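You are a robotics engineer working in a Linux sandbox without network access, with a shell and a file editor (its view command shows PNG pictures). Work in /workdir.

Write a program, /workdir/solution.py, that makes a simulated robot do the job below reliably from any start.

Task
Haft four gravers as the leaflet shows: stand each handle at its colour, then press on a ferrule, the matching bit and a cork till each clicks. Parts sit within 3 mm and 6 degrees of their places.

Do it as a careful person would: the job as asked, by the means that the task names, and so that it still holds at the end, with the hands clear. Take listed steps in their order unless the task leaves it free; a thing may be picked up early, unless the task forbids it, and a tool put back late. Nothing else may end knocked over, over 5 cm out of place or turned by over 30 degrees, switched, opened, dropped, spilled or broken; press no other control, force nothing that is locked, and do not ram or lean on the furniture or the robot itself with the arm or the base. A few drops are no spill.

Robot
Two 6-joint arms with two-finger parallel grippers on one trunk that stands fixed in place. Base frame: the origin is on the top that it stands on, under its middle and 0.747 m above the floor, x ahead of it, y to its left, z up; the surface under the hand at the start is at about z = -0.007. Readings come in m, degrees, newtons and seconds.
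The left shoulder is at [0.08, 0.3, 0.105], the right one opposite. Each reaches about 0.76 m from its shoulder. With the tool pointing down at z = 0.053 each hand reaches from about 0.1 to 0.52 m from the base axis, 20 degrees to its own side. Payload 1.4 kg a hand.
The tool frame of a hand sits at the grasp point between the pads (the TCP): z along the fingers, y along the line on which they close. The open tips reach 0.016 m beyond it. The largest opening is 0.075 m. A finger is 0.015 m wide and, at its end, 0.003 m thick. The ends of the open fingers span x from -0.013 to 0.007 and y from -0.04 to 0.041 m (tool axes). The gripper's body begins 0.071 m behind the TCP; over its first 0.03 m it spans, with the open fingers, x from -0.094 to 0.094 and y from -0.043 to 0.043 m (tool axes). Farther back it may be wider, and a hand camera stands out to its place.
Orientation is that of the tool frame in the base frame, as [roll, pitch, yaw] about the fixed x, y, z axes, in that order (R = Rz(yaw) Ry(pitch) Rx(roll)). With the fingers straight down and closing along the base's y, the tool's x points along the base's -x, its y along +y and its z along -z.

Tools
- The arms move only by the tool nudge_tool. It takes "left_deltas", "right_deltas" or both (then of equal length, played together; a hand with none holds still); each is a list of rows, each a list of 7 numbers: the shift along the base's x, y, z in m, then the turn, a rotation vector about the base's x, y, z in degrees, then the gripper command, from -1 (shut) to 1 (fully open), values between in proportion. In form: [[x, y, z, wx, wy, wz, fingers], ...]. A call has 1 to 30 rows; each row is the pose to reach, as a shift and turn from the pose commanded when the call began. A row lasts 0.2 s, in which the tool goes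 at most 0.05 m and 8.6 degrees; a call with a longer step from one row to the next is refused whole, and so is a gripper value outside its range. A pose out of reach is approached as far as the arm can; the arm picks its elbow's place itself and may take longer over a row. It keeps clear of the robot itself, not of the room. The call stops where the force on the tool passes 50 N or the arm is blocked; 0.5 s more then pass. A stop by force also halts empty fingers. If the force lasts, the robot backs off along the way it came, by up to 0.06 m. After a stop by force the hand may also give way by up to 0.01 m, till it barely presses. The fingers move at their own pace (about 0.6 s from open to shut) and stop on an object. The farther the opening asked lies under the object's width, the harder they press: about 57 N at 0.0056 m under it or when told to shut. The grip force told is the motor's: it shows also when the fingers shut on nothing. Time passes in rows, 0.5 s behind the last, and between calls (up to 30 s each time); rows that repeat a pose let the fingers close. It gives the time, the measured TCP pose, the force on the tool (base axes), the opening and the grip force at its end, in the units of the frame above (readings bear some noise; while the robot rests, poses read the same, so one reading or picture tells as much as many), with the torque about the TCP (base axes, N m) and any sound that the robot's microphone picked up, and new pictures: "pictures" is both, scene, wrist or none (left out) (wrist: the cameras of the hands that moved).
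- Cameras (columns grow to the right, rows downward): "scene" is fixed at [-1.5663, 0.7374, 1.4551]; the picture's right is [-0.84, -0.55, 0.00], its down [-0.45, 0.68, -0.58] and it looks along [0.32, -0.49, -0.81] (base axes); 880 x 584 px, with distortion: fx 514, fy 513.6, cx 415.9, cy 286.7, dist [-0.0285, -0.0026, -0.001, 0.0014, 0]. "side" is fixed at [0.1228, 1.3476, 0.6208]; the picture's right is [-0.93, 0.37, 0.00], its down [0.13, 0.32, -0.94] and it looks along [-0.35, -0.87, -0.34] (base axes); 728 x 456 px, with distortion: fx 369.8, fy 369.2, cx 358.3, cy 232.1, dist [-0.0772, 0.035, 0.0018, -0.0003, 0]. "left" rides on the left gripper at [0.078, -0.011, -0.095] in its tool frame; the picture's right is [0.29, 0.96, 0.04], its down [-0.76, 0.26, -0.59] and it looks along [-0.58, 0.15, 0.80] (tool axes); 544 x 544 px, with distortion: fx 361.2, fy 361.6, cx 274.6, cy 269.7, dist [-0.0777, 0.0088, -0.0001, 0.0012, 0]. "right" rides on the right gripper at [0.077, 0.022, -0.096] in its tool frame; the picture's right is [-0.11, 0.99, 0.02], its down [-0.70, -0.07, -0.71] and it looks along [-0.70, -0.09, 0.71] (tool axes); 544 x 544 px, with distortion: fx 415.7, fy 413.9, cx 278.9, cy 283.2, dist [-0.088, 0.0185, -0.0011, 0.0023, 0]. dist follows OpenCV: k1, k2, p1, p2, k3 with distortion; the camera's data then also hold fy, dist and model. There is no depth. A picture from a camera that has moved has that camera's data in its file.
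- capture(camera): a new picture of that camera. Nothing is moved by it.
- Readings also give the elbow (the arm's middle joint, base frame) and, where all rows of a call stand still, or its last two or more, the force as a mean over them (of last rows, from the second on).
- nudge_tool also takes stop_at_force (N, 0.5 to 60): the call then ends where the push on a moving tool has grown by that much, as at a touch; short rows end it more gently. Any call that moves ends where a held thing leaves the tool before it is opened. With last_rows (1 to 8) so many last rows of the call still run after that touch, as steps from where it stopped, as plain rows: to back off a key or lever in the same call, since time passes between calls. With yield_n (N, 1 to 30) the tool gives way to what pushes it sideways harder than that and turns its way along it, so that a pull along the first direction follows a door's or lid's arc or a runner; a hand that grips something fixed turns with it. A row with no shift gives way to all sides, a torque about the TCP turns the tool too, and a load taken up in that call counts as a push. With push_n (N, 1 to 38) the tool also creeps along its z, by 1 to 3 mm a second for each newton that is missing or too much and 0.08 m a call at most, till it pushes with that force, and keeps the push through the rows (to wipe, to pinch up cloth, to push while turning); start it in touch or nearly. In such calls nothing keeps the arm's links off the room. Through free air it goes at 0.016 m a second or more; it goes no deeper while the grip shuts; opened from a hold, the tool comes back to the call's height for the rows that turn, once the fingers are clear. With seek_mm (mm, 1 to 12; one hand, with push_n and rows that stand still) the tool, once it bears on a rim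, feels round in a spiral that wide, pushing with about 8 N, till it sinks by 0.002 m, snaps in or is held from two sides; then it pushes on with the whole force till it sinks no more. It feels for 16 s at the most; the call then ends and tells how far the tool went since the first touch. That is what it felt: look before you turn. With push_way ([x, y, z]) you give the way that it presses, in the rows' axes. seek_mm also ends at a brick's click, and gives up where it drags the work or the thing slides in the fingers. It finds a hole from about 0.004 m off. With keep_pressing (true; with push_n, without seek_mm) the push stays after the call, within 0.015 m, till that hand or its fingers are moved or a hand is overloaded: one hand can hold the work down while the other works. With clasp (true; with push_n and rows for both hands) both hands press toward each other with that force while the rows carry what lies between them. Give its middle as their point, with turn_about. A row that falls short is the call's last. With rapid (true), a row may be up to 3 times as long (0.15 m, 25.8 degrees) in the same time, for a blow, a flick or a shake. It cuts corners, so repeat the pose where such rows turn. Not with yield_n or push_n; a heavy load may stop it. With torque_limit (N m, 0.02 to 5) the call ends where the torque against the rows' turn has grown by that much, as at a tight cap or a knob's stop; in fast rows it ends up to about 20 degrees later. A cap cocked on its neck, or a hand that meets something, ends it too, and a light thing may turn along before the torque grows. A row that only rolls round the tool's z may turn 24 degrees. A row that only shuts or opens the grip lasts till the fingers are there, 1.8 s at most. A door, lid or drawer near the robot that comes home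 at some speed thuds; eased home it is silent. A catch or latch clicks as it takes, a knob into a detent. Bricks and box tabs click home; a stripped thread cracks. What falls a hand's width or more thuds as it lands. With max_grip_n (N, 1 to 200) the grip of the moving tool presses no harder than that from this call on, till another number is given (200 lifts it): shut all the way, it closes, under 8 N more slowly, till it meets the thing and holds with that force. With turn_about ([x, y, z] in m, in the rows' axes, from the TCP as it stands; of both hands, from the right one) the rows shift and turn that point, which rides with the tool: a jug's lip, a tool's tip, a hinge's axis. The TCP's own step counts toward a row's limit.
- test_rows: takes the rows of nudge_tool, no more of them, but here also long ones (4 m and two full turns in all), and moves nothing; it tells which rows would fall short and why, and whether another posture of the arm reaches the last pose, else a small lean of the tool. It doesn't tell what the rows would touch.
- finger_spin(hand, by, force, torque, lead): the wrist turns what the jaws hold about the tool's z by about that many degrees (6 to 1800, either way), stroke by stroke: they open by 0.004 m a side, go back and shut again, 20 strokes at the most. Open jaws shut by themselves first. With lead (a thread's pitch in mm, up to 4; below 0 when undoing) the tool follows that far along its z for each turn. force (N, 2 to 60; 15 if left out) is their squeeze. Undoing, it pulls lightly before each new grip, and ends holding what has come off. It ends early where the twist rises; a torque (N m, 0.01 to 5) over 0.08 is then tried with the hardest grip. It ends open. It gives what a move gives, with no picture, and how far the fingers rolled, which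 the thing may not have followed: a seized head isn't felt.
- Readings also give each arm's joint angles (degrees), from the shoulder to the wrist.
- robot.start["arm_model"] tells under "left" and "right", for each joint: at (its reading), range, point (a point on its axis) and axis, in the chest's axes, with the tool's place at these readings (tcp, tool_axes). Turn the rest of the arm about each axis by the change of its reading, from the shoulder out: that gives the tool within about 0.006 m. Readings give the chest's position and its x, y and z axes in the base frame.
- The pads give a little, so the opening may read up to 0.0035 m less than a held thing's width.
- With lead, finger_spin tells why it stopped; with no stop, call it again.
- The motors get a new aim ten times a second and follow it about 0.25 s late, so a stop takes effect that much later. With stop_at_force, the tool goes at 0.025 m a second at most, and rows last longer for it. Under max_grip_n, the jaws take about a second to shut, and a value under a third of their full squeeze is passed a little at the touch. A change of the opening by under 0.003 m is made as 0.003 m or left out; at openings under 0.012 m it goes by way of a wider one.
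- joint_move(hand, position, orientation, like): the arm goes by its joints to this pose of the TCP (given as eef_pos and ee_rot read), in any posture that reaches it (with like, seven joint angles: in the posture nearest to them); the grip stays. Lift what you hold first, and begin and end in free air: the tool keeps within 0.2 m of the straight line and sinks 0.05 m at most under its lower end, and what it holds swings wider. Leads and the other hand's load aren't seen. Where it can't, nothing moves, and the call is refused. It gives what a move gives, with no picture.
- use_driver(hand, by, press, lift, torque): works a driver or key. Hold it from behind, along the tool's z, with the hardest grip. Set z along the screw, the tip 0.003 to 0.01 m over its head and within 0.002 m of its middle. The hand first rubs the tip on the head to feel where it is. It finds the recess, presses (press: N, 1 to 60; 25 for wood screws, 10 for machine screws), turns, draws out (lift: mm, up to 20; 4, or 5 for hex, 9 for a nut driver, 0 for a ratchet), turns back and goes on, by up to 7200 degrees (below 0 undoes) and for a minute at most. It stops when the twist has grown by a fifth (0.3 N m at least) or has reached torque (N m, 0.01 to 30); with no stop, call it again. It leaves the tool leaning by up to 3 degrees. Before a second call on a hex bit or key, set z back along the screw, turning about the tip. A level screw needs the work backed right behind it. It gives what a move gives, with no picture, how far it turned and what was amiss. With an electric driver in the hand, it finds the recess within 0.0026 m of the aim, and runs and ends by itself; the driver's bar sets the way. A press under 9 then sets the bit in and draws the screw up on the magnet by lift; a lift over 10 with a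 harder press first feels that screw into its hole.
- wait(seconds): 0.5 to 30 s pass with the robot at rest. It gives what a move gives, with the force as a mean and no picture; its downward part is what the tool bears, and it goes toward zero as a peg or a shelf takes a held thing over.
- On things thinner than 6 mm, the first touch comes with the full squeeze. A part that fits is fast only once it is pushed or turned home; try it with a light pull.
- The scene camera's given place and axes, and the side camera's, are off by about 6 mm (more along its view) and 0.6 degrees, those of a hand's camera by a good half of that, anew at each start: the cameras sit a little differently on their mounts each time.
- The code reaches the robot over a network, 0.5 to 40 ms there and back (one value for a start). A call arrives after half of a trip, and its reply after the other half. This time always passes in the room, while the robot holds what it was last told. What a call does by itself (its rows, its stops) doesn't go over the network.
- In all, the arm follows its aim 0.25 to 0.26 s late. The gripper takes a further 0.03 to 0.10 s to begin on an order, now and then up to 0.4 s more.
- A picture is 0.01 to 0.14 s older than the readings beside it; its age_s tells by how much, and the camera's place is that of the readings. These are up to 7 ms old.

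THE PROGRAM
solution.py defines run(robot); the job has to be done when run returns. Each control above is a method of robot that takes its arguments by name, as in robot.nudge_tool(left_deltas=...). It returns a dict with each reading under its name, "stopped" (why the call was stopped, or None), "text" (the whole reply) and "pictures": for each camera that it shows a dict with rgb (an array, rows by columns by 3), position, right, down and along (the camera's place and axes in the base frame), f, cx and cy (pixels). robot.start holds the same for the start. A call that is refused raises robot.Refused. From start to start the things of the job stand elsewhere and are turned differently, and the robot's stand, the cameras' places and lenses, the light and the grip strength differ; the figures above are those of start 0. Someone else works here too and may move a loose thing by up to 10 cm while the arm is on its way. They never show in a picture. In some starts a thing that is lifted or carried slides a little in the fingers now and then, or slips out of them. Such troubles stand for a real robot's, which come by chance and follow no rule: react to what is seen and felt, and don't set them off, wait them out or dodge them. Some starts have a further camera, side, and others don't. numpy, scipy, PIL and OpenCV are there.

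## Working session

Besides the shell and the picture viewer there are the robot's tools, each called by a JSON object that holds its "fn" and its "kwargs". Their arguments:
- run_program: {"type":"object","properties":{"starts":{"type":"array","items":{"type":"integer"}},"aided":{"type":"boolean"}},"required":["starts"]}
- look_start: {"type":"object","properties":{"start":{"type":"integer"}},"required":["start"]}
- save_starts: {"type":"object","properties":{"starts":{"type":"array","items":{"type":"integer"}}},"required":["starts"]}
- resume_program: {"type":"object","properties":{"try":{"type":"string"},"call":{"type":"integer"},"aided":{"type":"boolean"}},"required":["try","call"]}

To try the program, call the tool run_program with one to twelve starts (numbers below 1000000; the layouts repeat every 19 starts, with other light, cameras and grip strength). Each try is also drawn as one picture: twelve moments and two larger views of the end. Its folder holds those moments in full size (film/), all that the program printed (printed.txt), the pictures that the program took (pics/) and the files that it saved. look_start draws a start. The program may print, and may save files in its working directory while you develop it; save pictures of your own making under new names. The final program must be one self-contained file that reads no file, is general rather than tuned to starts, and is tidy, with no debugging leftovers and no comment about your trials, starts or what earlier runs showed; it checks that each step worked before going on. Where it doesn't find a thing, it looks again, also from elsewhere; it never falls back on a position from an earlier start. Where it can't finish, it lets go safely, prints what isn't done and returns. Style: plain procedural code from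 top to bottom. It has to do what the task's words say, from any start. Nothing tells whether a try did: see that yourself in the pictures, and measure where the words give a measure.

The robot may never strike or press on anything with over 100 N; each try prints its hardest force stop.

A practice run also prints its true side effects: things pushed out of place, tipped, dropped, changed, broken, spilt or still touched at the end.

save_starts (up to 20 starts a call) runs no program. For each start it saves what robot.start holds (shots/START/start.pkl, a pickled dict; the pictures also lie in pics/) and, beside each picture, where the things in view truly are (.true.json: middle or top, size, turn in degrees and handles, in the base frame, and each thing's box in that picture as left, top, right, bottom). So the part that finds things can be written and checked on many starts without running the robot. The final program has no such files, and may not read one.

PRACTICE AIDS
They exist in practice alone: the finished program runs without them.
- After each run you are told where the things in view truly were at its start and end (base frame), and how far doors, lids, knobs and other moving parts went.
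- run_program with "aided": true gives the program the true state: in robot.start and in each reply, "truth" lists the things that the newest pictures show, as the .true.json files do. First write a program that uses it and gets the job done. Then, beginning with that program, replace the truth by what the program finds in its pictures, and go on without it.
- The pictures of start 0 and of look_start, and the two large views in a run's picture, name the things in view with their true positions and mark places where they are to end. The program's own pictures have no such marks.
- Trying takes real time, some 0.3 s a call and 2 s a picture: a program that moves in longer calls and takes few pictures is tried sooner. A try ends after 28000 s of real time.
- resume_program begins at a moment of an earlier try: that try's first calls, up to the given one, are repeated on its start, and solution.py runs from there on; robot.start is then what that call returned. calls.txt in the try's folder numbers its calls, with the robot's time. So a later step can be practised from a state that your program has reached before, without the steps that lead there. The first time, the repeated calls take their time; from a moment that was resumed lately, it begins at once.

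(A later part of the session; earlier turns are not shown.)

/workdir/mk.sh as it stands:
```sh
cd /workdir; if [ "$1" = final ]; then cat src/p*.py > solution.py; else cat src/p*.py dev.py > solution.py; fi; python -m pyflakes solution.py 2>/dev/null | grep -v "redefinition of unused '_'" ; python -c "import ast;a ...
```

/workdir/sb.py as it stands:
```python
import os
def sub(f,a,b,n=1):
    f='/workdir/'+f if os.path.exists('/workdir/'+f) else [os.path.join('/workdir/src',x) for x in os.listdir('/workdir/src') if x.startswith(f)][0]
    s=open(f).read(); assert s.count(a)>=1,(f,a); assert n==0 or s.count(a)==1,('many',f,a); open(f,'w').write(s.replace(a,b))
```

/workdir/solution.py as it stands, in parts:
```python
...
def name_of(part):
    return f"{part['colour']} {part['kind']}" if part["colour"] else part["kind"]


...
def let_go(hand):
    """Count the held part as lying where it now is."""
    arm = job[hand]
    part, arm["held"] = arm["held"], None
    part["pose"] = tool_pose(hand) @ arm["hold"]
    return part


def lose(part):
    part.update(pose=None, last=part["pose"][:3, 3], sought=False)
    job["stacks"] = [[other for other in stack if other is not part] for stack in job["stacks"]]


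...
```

```bash
cd /workdir && cat src/p4_find.py
```

```text
# ---------------------------------------------------------------- finding things

def likeness(colours, name):
    logs = np.log(colours + 8)
    hue = np.array(HUES[name], np.float32)
    return np.exp(-0.5 * (((logs[..., ::2] - logs[..., 1:2] - hue[:2]) / hue[2:]) ** 2).sum(-1))


def colours_at(views, points, screens=(), known=()):
    """The colour of each point in each view, and how much that view counts for it.

    It does not count where one of the screens hides the point, or where it shows a known solid.
    """
    colours = np.zeros((len(views),) + points.shape, np.float32)
    weights = np.zeros(colours.shape[:-1], np.float32)
    for view, colour, weight in zip(views, colours, weights):
        pixels, eye = project(view, points), view["camera"][:3, 3]
        seen = in_picture(view, pixels)
        seen[seen] = ~behind_fingers(view, points[seen], 2.5 * MM)
        seen[seen] = ~hidden_by(screens, eye, points[seen]) & ~hidden_by(known, eye, points[seen], 2.5 * MM, 3)
        colour[seen] = sample(cv2.blur(view["image"], (3, 3)), pixels[seen])
        weight[seen] = np.minimum(1, 0.28 / np.linalg.norm(points[seen] - eye, axis=1)) ** 4
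    return colours, weights / (weights.sum(0) + 0.2)


def rebalance(hand, views, gain):
    job[hand]["gain"] *= gain
    for view in views:
        view["image"] *= gain


def balance_on_fingers(hand, views):
    """Take the camera's colour cast out: the fingers are grey."""
    z, side = combinations(np.linspace(-35, -5, 40) * MM, [1, -1])
    colours = []
    for view in views:
        y = side * (view["width"] + np.interp(z, FINGER_Z, FINGER_THICK)) / 2
        colours.append(sample(view["image"], project(dict(view, camera=job[hand]["mount"]), np.c_[0 * z + FINGER_FRONT, y, z])))
    grey = np.vstack(colours).mean(0)
    rebalance(hand, views, grey.mean() / grey)


def balance_on_holder(hand, views):
    """Bring both cameras to the same colours and brightness: the holder's top is grey."""
    x, y = combinations(np.linspace(-25, 25, 20), SOCKET_PITCH * np.arange(-1, 2))
    colours, weights = colours_at(views, carry(job["holder"], np.c_[x, y, 0 * x + HOLDER_TOP] * job["mm"]))
    if weights.any():
        rebalance(hand, views, HOLDER_GREY / np.median(colours[weights > 0], 0))


def match_rectangle(views, hue, height, xs, half_y):
    """The level pose at which a rectangle best covers a patch of this hue."""
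    colours, weights = colours_at(views, TABLE + height * UP)
    votes = (weights * (np.minimum(likeness(colours, hue), 0.6) - 0.25)).sum(0)
    patch = np.stack(np.mgrid[-115:116, -115:116, :1], -1)[:, :, 0] * CELL
    best = (-np.inf, None)
    for yaw in np.arange(-60, 61, 2) * DEG:
        x, y, _ = np.moveaxis(patch @ turn(yaw * UP), -1, 0)
        beyond = np.maximum(np.maximum(xs[0] - x, x - xs[1]), np.abs(y) - half_y)
        score = cv2.filter2D(votes, -1, 2.0 * (beyond < 0) - (beyond < 0.025), borderType=cv2.BORDER_CONSTANT)
        if score.max() > best[0]:
            best = (score.max(), frame(TABLE.reshape(-1, 3)[score.argmax()] + height * UP, turn(yaw * UP)))
    return best[1]


def find_holder(views):
    mm, solids = job["mm"], other_solids(*sum(job["stacks"], []))
    guess = match_rectangle(views, "grey", job["board"][2, 3] + HOLDER_TOP * mm, np.array(HOLDER_X) * mm, HOLDER_HALF_Y * mm)
    for pose in (shifted(guess, -HOLDER_TOP * mm * UP), job["holder"]):
        fit = fit_edges(pose, level_spread(6 * MM, 3 * DEG), lambda at: [visible_edges(view, holder_edges(at), solids) for view in views])
        if fit["found"] > 120 and fit["share"] > LEAST_SHARE:
            move_fixture("holder", fit["pose"])
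            job["holder_known"] = True
            break
    return job["holder_known"]


def read_tabs(views):
    tabs = np.c_[np.full(4, (HOLDER_X[0] + TAB_X) / 2), socket_y(np.arange(4)), np.full(4, HOLDER_TOP)]
    colours, weights = colours_at(views, carry(job["holder"], tabs * job["mm"]))
    votes = np.stack([(weights * likeness(colours, colour)).sum(0) for colour in COLOURS], 1)
    job["sockets"] = [COLOURS[index] for index in linear_sum_assignment(-np.sqrt(votes))[1]]


def find_leaflet(views):
    guess = match_rectangle(views, "grey", table_height() + LEAFLET_LIFT, (0, 1), LEAFLET_HALF)
    guess = guess @ frame([0, 0, 0], turn([0, -LEAFLET_SLOPE, 0]))
    fits = [fit_edges(guess @ frame([0, aside, 0]), spread([5 * MM, 15 * MM, 1e-5], [1e-4, 1e-4, 2 * DEG]),
                      lambda at: [visible_edges(view, leaflet_edges(at), []) for view in views]) for aside in (0, -0.04, 0.04)]
    job["leaflet"] = max(fits, key=lambda fit: fit["found"])["pose"]


def fit_board(views, guess):
    """Fit the board, the parts' size and both arms' errors to the views. Gives how many edge points agree."""
    job.update(board=guess, mm=MM)
    for hand in SIDE:
        job[hand]["errors"] = np.zeros((6, 6))
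    for adrift in ("board", "board", None):
        job.update(adrift=adrift, doubt=arm_doubt(*SIDE))
        doubt_anew(0, np.diag([0.02, 0.02, 0.007, 1e-5, 1e-5, 0.06, 0.025]) ** 2)
        waiting = sorted(views, key=lambda view: -in_sight(view, board_edges()[:, :3]).sum())
        for least in (160, 110, 60):
            waiting = [view for view in waiting if not locate(view, least=least)]
    return sum(view["found"] for view in views if view["located"])


def calibrate(views):
    """Find the board, the parts' size, both arms' errors, the holder and the leaflet from the first views."""
    own = {hand: [view for view in views if view["hand"] == hand] for hand in SIDE}
    for hand in SIDE:
        job[hand]["mount"] = fit_mount(job[hand]["mount"], own[hand])["pose"]
        balance_on_fingers(hand, own[hand])
    for view in views:
        view["camera"] = true_tool(view["hand"], view["joints"]) @ job[view["hand"]]["mount"]
    felt = match_rectangle(views, "felt", 5 * MM, np.array([-1, 1]) * FELT_HALF[0] * MM, FELT_HALF[1] * MM)
    guesses = [felt @ frame([0, aside, 0]) for aside in (0, -0.025, -0.05, 0.025)]
    fit_board(views, max(guesses, key=lambda guess: fit_board(views, guess)))
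    job.update(adrift="holder", holder=job["board"])
    doubt_anew(0, np.zeros((7, 7)))
    located = [view for view in views if view["located"]]
    if any(sum(view["hand"] == hand for view in located) < 2 for hand in SIDE) or not find_holder(located):
        return False
    for hand in SIDE:
        balance_on_holder(hand, own[hand])
    read_tabs(located)
    find_leaflet(located)
    return True


def nearest_views(views, point, count):
    seeing = [view for view in views if in_sight(view, point[None])[0]]
    return sorted(seeing, key=lambda view: np.linalg.norm(view["camera"][:3, 3] - point) - 0.06 * view["located"])[:count]


def blurred(values, weights, size):
    both = cv2.GaussianBlur(np.dstack([values * weights, weights]).astype(np.float32), (0, 0), size / CELL)
    return both[..., 0] / (both[..., 1] + 1e-3)


def hue_patches(part, colours, weights):
    seen = weights.sum(0)
    votes = (weights * likeness(colours, part["colour"] or part["kind"])).sum(0)
    return blurred(votes, seen + 0.1, 0.7 * radius_of(part["kind"])) - blurred(votes, seen, 1.4 * radius_of(part["kind"]))


def bright_patches(colours, weights):
    """Round patches that are brighter than the ground, as the corks are."""
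    brightness = np.log(colours @ np.float32([0.7, 0.3, 0]) + 20)
    votes = sum(weight * (layer - blurred(layer, weight > 0, 20 * MM)) for layer, weight in zip(brightness, weights))
    (xx, xy), (_, yy) = (np.gradient(slope) for slope in np.gradient(blurred(votes, np.ones(votes.shape), 5 * MM)))
    return -2.5 * (xx + yy + np.hypot(xx - yy, 2 * xy))


def over_ground(points, height):
    """The points that high over what a part would rest on; a standing handle or bit reaches down to the felt."""
    ground = ground_height(points, fixed_solids()[:2 if height > 22 * job["mm"] else 4])
    return points * [1, 1, 0] + (ground + height)[..., None] * UP


def likely_spots(part, views, heights, count):
    """Where the part may be, best first, going by what shows at these heights over the ground."""
    tabs = box_solid(job["holder"], [(HOLDER_X[0], TAB_X), (-HOLDER_HALF_Y, HOLDER_HALF_Y), (10, HOLDER_TOP)], job["mm"])
    _, _, rack, holder, *known = fixed_solids() + other_solids()
    known += {"cork": [rack, holder], "ferrule": [rack, tabs]}.get(part["kind"], [tabs])
    layers = [colours_at(views, over_ground(TABLE, height), [rack, holder], known) for height in heights]
    score = np.max([bright_patches(*shown) if part["kind"] == "cork" else hue_patches(part, *shown) for shown in layers], 0)
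    spots = []
    while len(spots) < count and score.max() > 0.03:
        spots.append(TABLE.reshape(-1, 3)[score.argmax()])
        score[np.linalg.norm(TABLE - spots[-1], axis=-1) < 13 * MM] = 0
    return spots


def ways_to_lie(kind):
    """Standing, lying and leaning: how high a part's colour is, and where its axis may point."""
    band = SHAPES[kind]["band"]
    level = np.arange(0, 360, 18) * DEG if band else np.arange(0, 180, 22.5) * DEG
    level = np.c_[np.cos(level), np.sin(level), 0 * level]
    slopes = (-0.25, 0.25) if band else (-0.8, -0.35, 0.35, 0.8)
    return [(np.mean(band) * job["mm"] if band else 0.8 * length_of(kind), [UP]), (radius_of(kind), level),
            (radius_of(kind) + 5 * MM, np.vstack([level + slope * UP for slope in slopes]))]


def examine(part, spot, ways, views):
    """The best fit of the part with its colour over this spot."""
    kind, band = part["kind"], SHAPES[part["kind"]]["band"]
    best = dict(share=0, found=0)
    for (height, axes), handicap in zip(ways, (0, 0, 0.08)):
        middle = over_ground(spot, height)
        for axis in axes if best["share"] < SURE_SHARE else []:
            fit = dict(pose=frame(middle, axes_along(axis)))
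            if band or axis[2] > 0.9:
                fit["pose"] = shifted(fit["pose"], middle - point_on(kind, fit["pose"], ways[0][0] / job["mm"]))
            covariance = spread(np.array([0.45, 0.45, 0]) * radius_of(kind) + 2 * MM * UP, (1.5 if axis[2] > 0.9 else 7) * DEG)
            for narrowing in (1, 2, 8):
                fit = fit_part(part, fit["pose"], covariance / narrowing, views)
                if fit["share"] < max(0.25, 0.7 * best["share"]):
                    break
            if fit["found"] > 90 and fit["share"] - handicap > best["share"] and can_rest(part, fit["pose"]):
                best = dict(fit, share=fit["share"] - handicap)
    return best


def hole_evidence(part, views):
    """Above zero if the views put the cork's hole in its foot, below zero if in its top."""
    pose, evidence = part["pose"], 0.0
    solids = fixed_solids() + other_solids(part)
    for end in (-1, 1):
        rings = [circle_edges(end * length_of("cork") / 2 * UP, radius * job["mm"], 16)[:, :3] for radius in (1, 2.2, 4.7, 6)]
        rings = carry(pose, np.reshape(rings, (2, -1, 3)))
        for view in views:
            ray = view["camera"][:3, 3] - rings[0, 0]
            facing = end * unit(ray) @ pose[:3, 2]
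            shown = in_sight(view, rings) & ~hidden_by(solids, view["camera"][:3, 3], rings, MM)
            if facing > 0.25 and shown[0].all() and shown[1].mean() > 0.6:
                middle, ring = sample(view["image"], project(view, rings)).sum(-1)
                darkness = np.log(np.percentile(ring[shown[1]], 20) / np.percentile(middle, 12))
                evidence -= end * np.clip(darkness / 0.07 - 1, -1, 2) * (facing * 0.3 / np.linalg.norm(ray)) ** 2
    return evidence


def orient_cork(part, views):
    part["hole"] += hole_evidence(part, views)
    if part["hole"] < 0:
        part.update(pose=frame(part["pose"][:3, 3], axes_along(-part["pose"][:3, 2])), hole=-part["hole"])


def find_parts(views, leniency=0.0):
    """Look in the views for the parts whose place is not known."""
    for count, needed in ((1, SURE_SHARE), (3, LEAST_SHARE - leniency)):
        for name in dict.fromkeys(name_of(part) for part in job["parts"] if part["pose"] is None):
            missing = [part for part in job["parts"] if part["pose"] is None and name_of(part) == name]
            ways = ways_to_lie(missing[0]["kind"])[:count]
            for spot in likely_spots(missing[0], views, [height for height, _ in ways[:2]], len(missing) + (6 if name == "cork" else 3)):
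                if missing and distances(other_solids(), over_ground(spot, 8 * MM), MM) > 0:
                    fit = examine(missing[0], spot, ways, nearest_views(views, over_ground(spot, 15 * MM), 5))
                    if fit["share"] > needed and distances(other_solids(), fit["pose"][:3, 3], MM) > 0:
                        missing[0].update(pose=frame(fit["pose"][:3, 3], axes_along(fit["pose"][:3, 2])), hole=0.0)
                        if name == "cork":
                            orient_cork(missing[0], views)
                        missing.pop(0)


def name_of(part):
    return f"{part['colour']} {part['kind']}" if part["colour"] else part["kind"]
```

```bash
cd /workdir && cat src/p6_plan.py
```

```text
# ---------------------------------------------------------------- keeping clear

def hand_spheres(hand):
    """Spheres that fill the shut gripper: centre, radius, and the side to which each moves as it opens."""
    rows = []
    for z in np.array([14.7, 10, 4, -3, -11, -21, -33, -46, -56]) * MM:
        radius = np.interp(z, FINGER_Z, FINGER_THICK) / 2
        back, front = np.interp(z, FINGER_Z, FINGER_BACK) + radius, FINGER_FRONT - radius
        for x in np.linspace(back, front, 2 + int((front - back) / (5 * MM + radius))):
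            rows += [(x, side * radius, z, radius, side) for side in (1, -1)]
    rows += [(x, y, -0.078, 0.018, 0) for x in np.linspace(-0.08, -0.009, 4) for y in (-0.027, 0, 0.027)]
    rows += [(-WRIST_TO_TCP[0], 0, z, 0.032, 0) for z in (-0.11, -0.145, -0.18)]
    lens = carry(job[hand]["mount"], -0.01 * UP)
    rows += [(*point, 0.012, 0) for point in np.linspace((-0.01, 0, -0.125), lens, 6)[:-1]]
    return np.array(rows + [(*lens, 0.02, 0)])


def arm_spheres(hand, tools, openings):
    """Centres of the spheres that fill the hand and its arm, their radii, and the room each should have."""
    spheres = hand_spheres(hand)
    local = spheres[:, :3] + np.multiply.outer(openings, spheres[:, 4:] * [0, 0.5, 0])
    _, points, directions = arm_chain(hand, joints_for(hand, tools))
    elbow, bend, wrist = np.moveaxis(points[..., 2:5, :], -2, 0)
    links = ([elbow + share * (bend - elbow) for share in np.linspace(0, 1, 7)] + [(bend + wrist) / 2]
             + [wrist + out * SIDE[hand] * directions[..., 4, :] for out in (0.035, 0.07)])
    radii = np.r_[spheres[:, 3], np.full(len(links), 0.036)]
    margins = np.r_[np.minimum(3 * MM + 0.13 * (FINGER_Z[-1] - spheres[:, 2]), 15 * MM), np.full(len(links), 25 * MM)]
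    return np.concatenate([carry(tools, local), np.stack(links, -2)], -2), radii, margins


def obstacles(hand, *left_out):
    other = OTHER[hand]
    centres, radii, _ = arm_spheres(other, tool_pose(other), job[other]["width"])
    idle = [(frame(centre), (radius + 0.02) * UP, radius + 0.02) for centre, radius in zip(centres, radii) if not 2 * MM < radius < 15 * MM]
    return fixed_solids() + other_solids(job[hand]["held"], *left_out) + idle + [(frame(UP), (1 - HEADROOM) * UP, 2)]


def clearance(hand, tools, solids):
    """How far the arm and what it holds stay from the solids at each of these poses, up to TRAVEL_ROOM."""
    arm = job[hand]
    centres, radii, margins = arm_spheres(hand, tools, np.full(len(tools), max(arm["width"], arm["opening"])))
    radii = radii + 0.3 * margins
    if arm["held"]:
        load = carry(arm["hold"], wall_points(arm["held"]["kind"])[::3])
        centres, radii = np.concatenate([centres, carry(tools, load)], 1), np.r_[radii, np.zeros(len(load))]
    return np.minimum((distances(solids, centres, TRAVEL_ROOM + radii.max()) - radii).min(1), TRAVEL_ROOM)


def route(hand, goal):
    """Legs of a short and roomy way to the joint readings `goal`: each leg's end and its least clearance."""
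    ends, solids = np.array([job[hand]["joints"], goal]), obstacles(hand)
    lift, back = (values[:, None] for values in combinations([0.03, 0.06, 0.1, 0.15], [0, 0.05]))
    tools = true_tool(hand, ends)
    random = np.random.default_rng(0)
    stops = [joints_for(hand, shifted(tool, lift * UP - back * tool[:3, 2])) for tool in tools]
    stops.append(ends[0] + random.uniform(-0.1, 1.1, (24, 6)) * (ends[1] - ends[0]) - random.random((24, 6)) * [0, 0.6, 0.3, 0.3, 0, 0])
    stops = np.vstack([ends, np.clip(np.vstack(stops), JOINT_LOW + 3 * DEG, JOINT_HIGH - 3 * DEG)])
    costs = np.linalg.norm((stops[:, None] - stops) * JOINT_LEVER, axis=2) + 0.03
    least, rooms = min(5 * MM, clearance(hand, tools, solids).min() - 1.5 * MM), {}
    while True:
        totals, onward = dijkstra(costs, indices=1, return_predecessors=True)
        if np.isinf(totals[0]):
            return []
        legs = [(0, onward[0])]
        while legs[-1][1] != 1:
            legs.append((legs[-1][1], onward[legs[-1][1]]))
        if all(leg in rooms for leg in legs):
            return [(stops[leg[1]], rooms[leg]) for leg in legs]
        for a, b in [leg for leg in legs if leg not in rooms]:
            room = clearance(hand, true_tool(hand, np.linspace(stops[a], stops[b], int(costs[a, b] / 0.01))), solids)
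            rooms[a, b] = rooms[b, a] = room.min()
            costs[a, b] = costs[b, a] = costs[a, b] * (1 + 40 * np.mean((1 - room / TRAVEL_ROOM) ** 2)) if room.min() > least else np.inf


def travel(hand, goal):
    """Go round all that is in the way to the joint readings `goal`."""
    path = [job[hand]["joints"]]
    for end, room in route(hand, goal):
        path += list(paced(hand, [path[-1], end], np.interp(room, [5 * MM, 20 * MM], [15 * MM, 36 * MM])))
    return len(path) > 1 and follow(hand, path[1:])


def is_parked(hand):
    return np.abs(job[hand]["joints"] - PARKED).max() < 5 * DEG


def take_turn(hand):
    """Send the other arm out of the way."""
    return is_parked(OTHER[hand]) or travel(OTHER[hand], PARKED)


def rise(hand, height):
    """Draw the fingers off what lies between them by this much, or by as much as the arm can."""
    tool = tool_pose(hand)
    poses = shifted(tool, np.linspace(1, 0.1, 10)[:, None] * height * way_out(tool))
    return any(reach(hand, pose, 14 * MM) for pose in poses[joint_room(joints_for(hand, poses)) > 1.5 * DEG][:1])


# ---------------------------------------------------------------- choosing how to hold a part
# A hold is the part's pose in the tool frame. A stance is the tool's pose for a hold at some place.

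def way_out(tools):
    """The direction nearest to straight up in which the pads can slide."""
    return unit(UP - tools[..., 2:3, 1] * tools[..., :3, 1])


def grip_on(kind, hold):
    """The width between the fingers, and the length along which the pads bear on the part."""
    if abs(hold[1, 2]) > 0.7:
        return length_of(kind), 8 * MM
    heights, radii = np.array(SHAPES[kind]["wall"], float).T
    along = np.arange(0.25, heights[-1], 0.5)
    radii = np.interp(along, heights, radii) * job["mm"]
    x, _, z = point_on(kind, hold, along[:, None]).T
    outside = np.max([z - FINGER_Z[-1], x - FINGER_FRONT, np.interp(z, FINGER_Z, FINGER_BACK) - x], 0)
    widest = radii[outside < 2.5 * MM].max(initial=0)
    return 2 * widest, 0.5 * job["mm"] * ((outside < 0) & (x > -7 * MM) & (z > -16 * MM) & (radii > widest - 0.3 * MM)).sum()


def holds_for(kind, rough=False):
    """The sound holds on a kind of part, and if asked the rough ones, which will do for moving it."""
    shape = SHAPES[kind]
    slants = np.arange(-84, 90, 12) if kind == "ferrule" else np.arange(-168, 181, 12)
    heights = np.r_[shape["grips"], np.arange(6, shape["wall"][-1][0] * rough, 8)]
    holds = [frame(point - point_on(kind, frame(0 * UP, axes.T), height), axes.T)
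             for axes in tool_axes(0, slants * DEG) for height in heights for point in PAD_POINTS]
    if not shape["band"]:
        holds += [frame(point, axes_along([0, side, 0])) for side in (1, -1) for point in (END_POINTS if rough else END_POINTS[:1])]
    return np.array([hold for hold in holds if grip_on(kind, hold)[1] > 4.5 * MM])


def grip_costs(kind, holds):
    return np.array([8 * MM / max(grip_on(kind, hold)[1], 2 * MM) for hold in holds]) ** 2


def hover_height(kind, holds, tools):
    """How far the tool has to rise for the fingertips to be well over the part."""
    poses = tools @ holds
    top = poses[..., 2, 3] + np.abs(poses[..., 2, 2]) * length_of(kind) / 2
    return np.maximum(top - carry(tools, FINGER_TIP)[..., 2] + 16 * MM, 36 * MM)


def pressing_costs(hand, kind, joints, tools, foot):
    """What makes a stance bad for fitting a part: a wrist that gives, a poor aim, no sight of the board or the foot."""
    slopes = jacobian(hand, joints, foot)[:, :3]
    give = -SHAPES[kind]["press"] * slopes[:, 2] / JOINT_STIFFNESS
    steering = np.linalg.svd(unit(np.swapaxes(slopes[:, :, [1, 3, 4]], 1, 2)), compute_uv=False)[:, -1]
    cameras = tools @ job[hand]["mount"]
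    gaze, sight = np.arccos(-cameras[:, 2, 2]), unit(foot - cameras[:, :3, 3])
    blind = (sight[:, 2] < -np.cos(16 * DEG)) | ((sight * cameras[:, :3, 2]).sum(1) < np.cos(34 * DEG))
    return (np.where((joint_room(joints + give) > 0) & (np.abs(tools[:, 2, 1]) < 0.5), 0, np.inf) + (give ** 2).sum(1) / (14 * DEG) ** 2
            + (0.3 / steering) ** 2 + np.clip((gaze - 60 * DEG) / (20 * DEG), 0, 2) + 2 * blind)


def crowding(hand, tools, openings, solids):
    """The cost of how near the fingertips and the rest of the arm come to the solids; endless if too near."""
    centres, radii, margins = arm_spheres(hand, tools, openings)
    lack = margins + radii - distances(solids, centres, (radii + margins).max())
    tight, tips = np.maximum(lack / margins, 0), margins < 4 * MM
    costs = 2 * tight[:, tips].max(1) ** 2 + 5 * tight[:, ~tips].max(1) ** 2 + np.maximum(lack[:, tips].max(1) / (8 * MM) + 0.5, 0) ** 2
    return np.where(tight.max(1) < 0.72, costs, np.inf)


def stances(hand, kind, pose, holds, solids, fitting=False):
    """For each hold, the cost, the tool's pose and the opening of the best stance with the part at `pose`."""
    spins = turn(np.arange(24)[:, None] * 15 * DEG * UP)
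    if kind == "ferrule":
        spins = np.vstack([spins, spins * [1, -1, -1]])
    tools = frame(pose[:3, 3], axes_along(pose[:3, 2]) @ spins) @ np.linalg.inv(holds)[:, None]
    hovers = shifted(tools, (0.04 if fitting else hover_height(kind, holds[:, None], tools)[..., None]) * way_out(tools))
    joints = joints_for(hand, tools)
    room = np.minimum(joint_room(joints), joint_room(joints_for(hand, hovers)))
    good = (room > 2.5 * DEG) & (tools[..., 2, 2] < 0.3) & (np.abs(tools[..., 2, 1]) < 0.75)
    costs = np.full(good.shape, np.inf)
    openings = np.zeros(good.shape) + [[grip_on(kind, hold)[0]] for hold in holds]
    costs[good] = crowding(hand, tools[good], openings[good], solids)
    good = np.isfinite(costs)
    opened = np.array([np.maximum(costs[good], crowding(hand, tools[good], openings[good] + spare, solids)) + 0.8 * number
                       for number, spare in enumerate(SPARE_OPENINGS)])
    openings[good] += np.array(SPARE_OPENINGS)[opened.argmin(0)]
    eyes = carry(hovers[good], job[hand]["mount"][:3, 3])
    costs[good] = (np.maximum(opened.min(0), crowding(hand, hovers[good], openings[good], solids))
                   + 1.5 * np.maximum(1 - room[good] / (15 * DEG), 0) ** 2
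                   + 2 * hidden_by(solids, eyes, pose[:3, 3] + 15 * MM * fitting * UP)
                   + 4 * tools[good, 2, 1] ** 2 + 0.12 * ((joints[good] - PARKED)[:, [0, 4, 5]] ** 2).sum(1))
    if fitting:
        costs[good] += pressing_costs(hand, kind, joints[good], tools[good], point_on(kind, pose, 0))
    for failed in job["failures"]:
        costs += 1.5 * (np.linalg.norm((tools - failed) * [1, 1, 1, 15], axis=(2, 3)) < 0.7)
    best = np.arange(len(holds)), costs.argmin(1)
    return costs[best], tools[best], openings[best]


def level_of(kind):
    return list(SHAPES).index(kind)


def sockets_for(part):
    """The sockets whose gravers still lack a part like this."""
    return [index for index, stack in enumerate(job["stacks"])
            if len(stack) <= level_of(part["kind"]) and part["colour"] in (None, job["sockets"][index])]


def later_obstacles(hand, part, level):
    """The obstacles as they will stand when so many kinds of parts are fitted."""
    earlier = list(SHAPES)[:level]
    seated = [solid for kind in earlier for index in range(4) for solid in part_solids(kind, seat_pose(kind, index))]
    return obstacles(hand, part, *[other for other in job["parts"] if other["kind"] in earlier]) + seated


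def seating_costs(part, holds):
    """For each hand and hold, the cost of fitting the part to a graver."""
    kind, costs = part["kind"], {}
    for hand in SIDE:
        solids = later_obstacles(hand, part, level_of(kind))
        each = [stances(hand, kind, seat_pose(kind, index), holds, solids, True)[0] for index in sockets_for(part)]
        costs[hand] = grip_costs(kind, holds) + np.min(each, 0)
    return costs


def cheapest_pick(part, pose, holds, onward, level=0):
    """The best way to pick the part up from `pose`, given what each hand's holds cost from there on."""
    plans = [dict(cost=np.inf)]
    for hand, later in onward.items():
        usable = np.isfinite(later)
        if usable.any():
            costs, tools, openings = stances(hand, part["kind"], pose, holds[usable], later_obstacles(hand, part, level))
            costs = costs + later[usable]
            plans.append(dict(cost=costs.min(), hand=hand, part=part, tool=tools[costs.argmin()], opening=openings[costs.argmin()]))
    return min(plans, key=lambda plan: plan["cost"])


def standing_on(kind, spot, axis):
    axes = axes_along(axis)
    return frame(spot - (wall_points(kind) @ axes[2]).min() * UP, axes)


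def rests_for(part):
    """Poses in which to let go of the part over free felt, each with the cost of going on from where it settles."""
    kind, holds = part["kind"], holds_for(part["kind"])
    seating = seating_costs(part, holds)
    x, y = combinations(np.linspace(-72, 72, 7), np.linspace(-150, 200, 15))
    spots = carry(job["board"], np.c_[x, y, 0 * x] * job["mm"])
    room = distances(fixed_solids()[2:] + other_solids(part), spots + 8 * MM * UP, 0.06) - 0.08 * np.abs(x + 30) * MM
    elevations = [0, 25, -25, 90] + {"ferrule": [58], "cork": [-90]}.get(kind, [])
    rests = []
    for region in (y < -60, np.abs(y) <= 60, y > 60):
        spot, onward = spots[region][room[region].argmax()], {}
        for elevation, azimuth in zip(*combinations(elevations, np.arange(8) * 45 * DEG)):
            if abs(elevation) < 90 or azimuth == 0:
                level = np.array([np.cos(azimuth), np.sin(azimuth), 0])
                axis = np.cos(elevation * DEG) * level + np.sin(elevation * DEG) * UP
                settled = tuple(level if abs(elevation) < 45 else np.sign(elevation) * UP)
                if settled not in onward:
                    onward[settled] = cheapest_pick(part, standing_on(kind, spot, settled), holds, seating, level_of(kind))["cost"]
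                risk = 3 * np.linalg.norm(axis - settled) + 6 * (kind == "bit" and elevation == 90)
                rests.append((standing_on(kind, spot + MM * UP, axis), REGRIP_COST + risk + min(onward[settled], 4 * REGRIP_COST)))
    return rests


def plan_regrip(part):
    """How to pick the part up so as to put it down where it can be held better."""
    kind, rests = part["kind"], rests_for(part)
    for rough in (False, True):
        holds, onward = holds_for(kind, rough), {}
        for hand in SIDE:
            solids = obstacles(hand, part)
            usable = np.isfinite(stances(hand, kind, part["pose"], holds, solids)[0])
            onward[hand] = np.where(usable, grip_costs(kind, holds), np.inf)
            if usable.any():
                onward[hand][usable] += np.min([stances(hand, kind, pose, holds[usable], solids)[0] + cost for pose, cost in rests], 0)
        plan = cheapest_pick(part, part["pose"], holds, onward)
        if np.isfinite(plan["cost"]):
            break
    return plan


def bare_pick_cost(part, level=0):
    holds = holds_for(part["kind"])
    return cheapest_pick(part, part["pose"], holds, dict.fromkeys(SIDE, grip_costs(part["kind"], holds)), level)["cost"]


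def plan_ahead(kind):
    """How to move a part out of a place that will be hard to get at once this kind is fitted, if there is one."""
    for part in loose_parts():
        if level_of(part["kind"]) > level_of(kind) and part["foreseen"] != kind and kind != "ferrule":
            part["foreseen"], bearable = kind, min(bare_pick_cost(part), 4 * REGRIP_COST) + 3
            if all(bare_pick_cost(part, level) > bearable for level in (level_of(kind) + 1, level_of(part["kind"]))):
                plan = plan_regrip(part)
                if np.isfinite(plan["cost"]):
                    return plan
    return None


def neighbours(part, pose, radius):
    """The other loose parts that are within this level distance of the pose, the nearest first."""
    apart = [(np.linalg.norm((other["pose"] - pose)[:2, 3]), other) for other in loose_parts() if other is not part]
    return [other for distance, other in sorted(apart, key=lambda entry: entry[0]) if distance < radius]


def choose_pick(parts):
    """Which of these parts of one kind is easiest to fit next, and how to pick it up."""
    holds = holds_for(parts[0]["kind"])
    seating = {name: seating_costs(part, holds) for name, part in {name_of(part): part for part in parts}.items()}
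    plans = [cheapest_pick(part, part["pose"], holds, seating[name_of(part)]) for part in parts]
    if min(plan["cost"] for plan in plans) > 2 * REGRIP_COST:
        plans.append(plan_regrip(min(parts, key=bare_pick_cost)))
    for other in neighbours(parts[0], parts[0]["pose"], 0.07):
        if np.isinf(min(plan["cost"] for plan in plans)):
            plans.append(plan_regrip(other))
    return min(plans, key=lambda plan: plan["cost"])


def choose_goal(hand, may_fit):
    """Where the held part is to go: the socket (None for a rest on the felt), the stance, and the opening to let go."""
    part, holds, solids = job[hand]["held"], job[hand]["hold"][None], obstacles(hand)
    goals = []
    for index in sockets_for(part) if may_fit else []:
        seat = seat_pose(part["kind"], index)
        if len(job["stacks"][index]) == level_of(part["kind"]) and not neighbours(part, seat, 6 * MM):
            costs, tools, openings = stances(hand, part["kind"], seat, holds, solids, True)
            goals.append(dict(cost=costs[0], index=index, tool=tools[0], opening=openings[0]))
    if not any(goal["cost"] < 1.5 * REGRIP_COST for goal in goals):
        for pose, onward in rests_for(part):
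            costs, tools, openings = stances(hand, part["kind"], pose, holds, solids)
            goals.append(dict(cost=costs[0] + onward, index=None, tool=tools[0], opening=openings[0]))
    return min(reversed(goals), key=lambda goal: goal["cost"])
```

```bash
cd /workdir && python - <<'E'
from sb import sub
sub('p5','''        if slipped:
            lose(let_go(hand))''','''        if slipped:
            print(f"The {name_of(arm['held'])} slipped out of the fingers.")
            lose(let_go(hand))''')
E
sh mk.sh final; cp -r src bak/src_k; grep -n -E "open\(|pickle|imwrite|truth|print\(" solution.py; md5sum solution.py; python -c "
import solution; print(solution.run)"
```

```text
1933 solution.py
1021:            print(f"The {name_of(arm['held'])} slipped out of the fingers.")
1931:        print("The parts board and the holder were not found.")
1933:    print("Not home: " + ", ".join(undone) if undone else "All four gravers are hafted.")
9732e9c4ec0890d547709c6088a8ea73  solution.py
<function run at 0x7f6db70bbce0>
```

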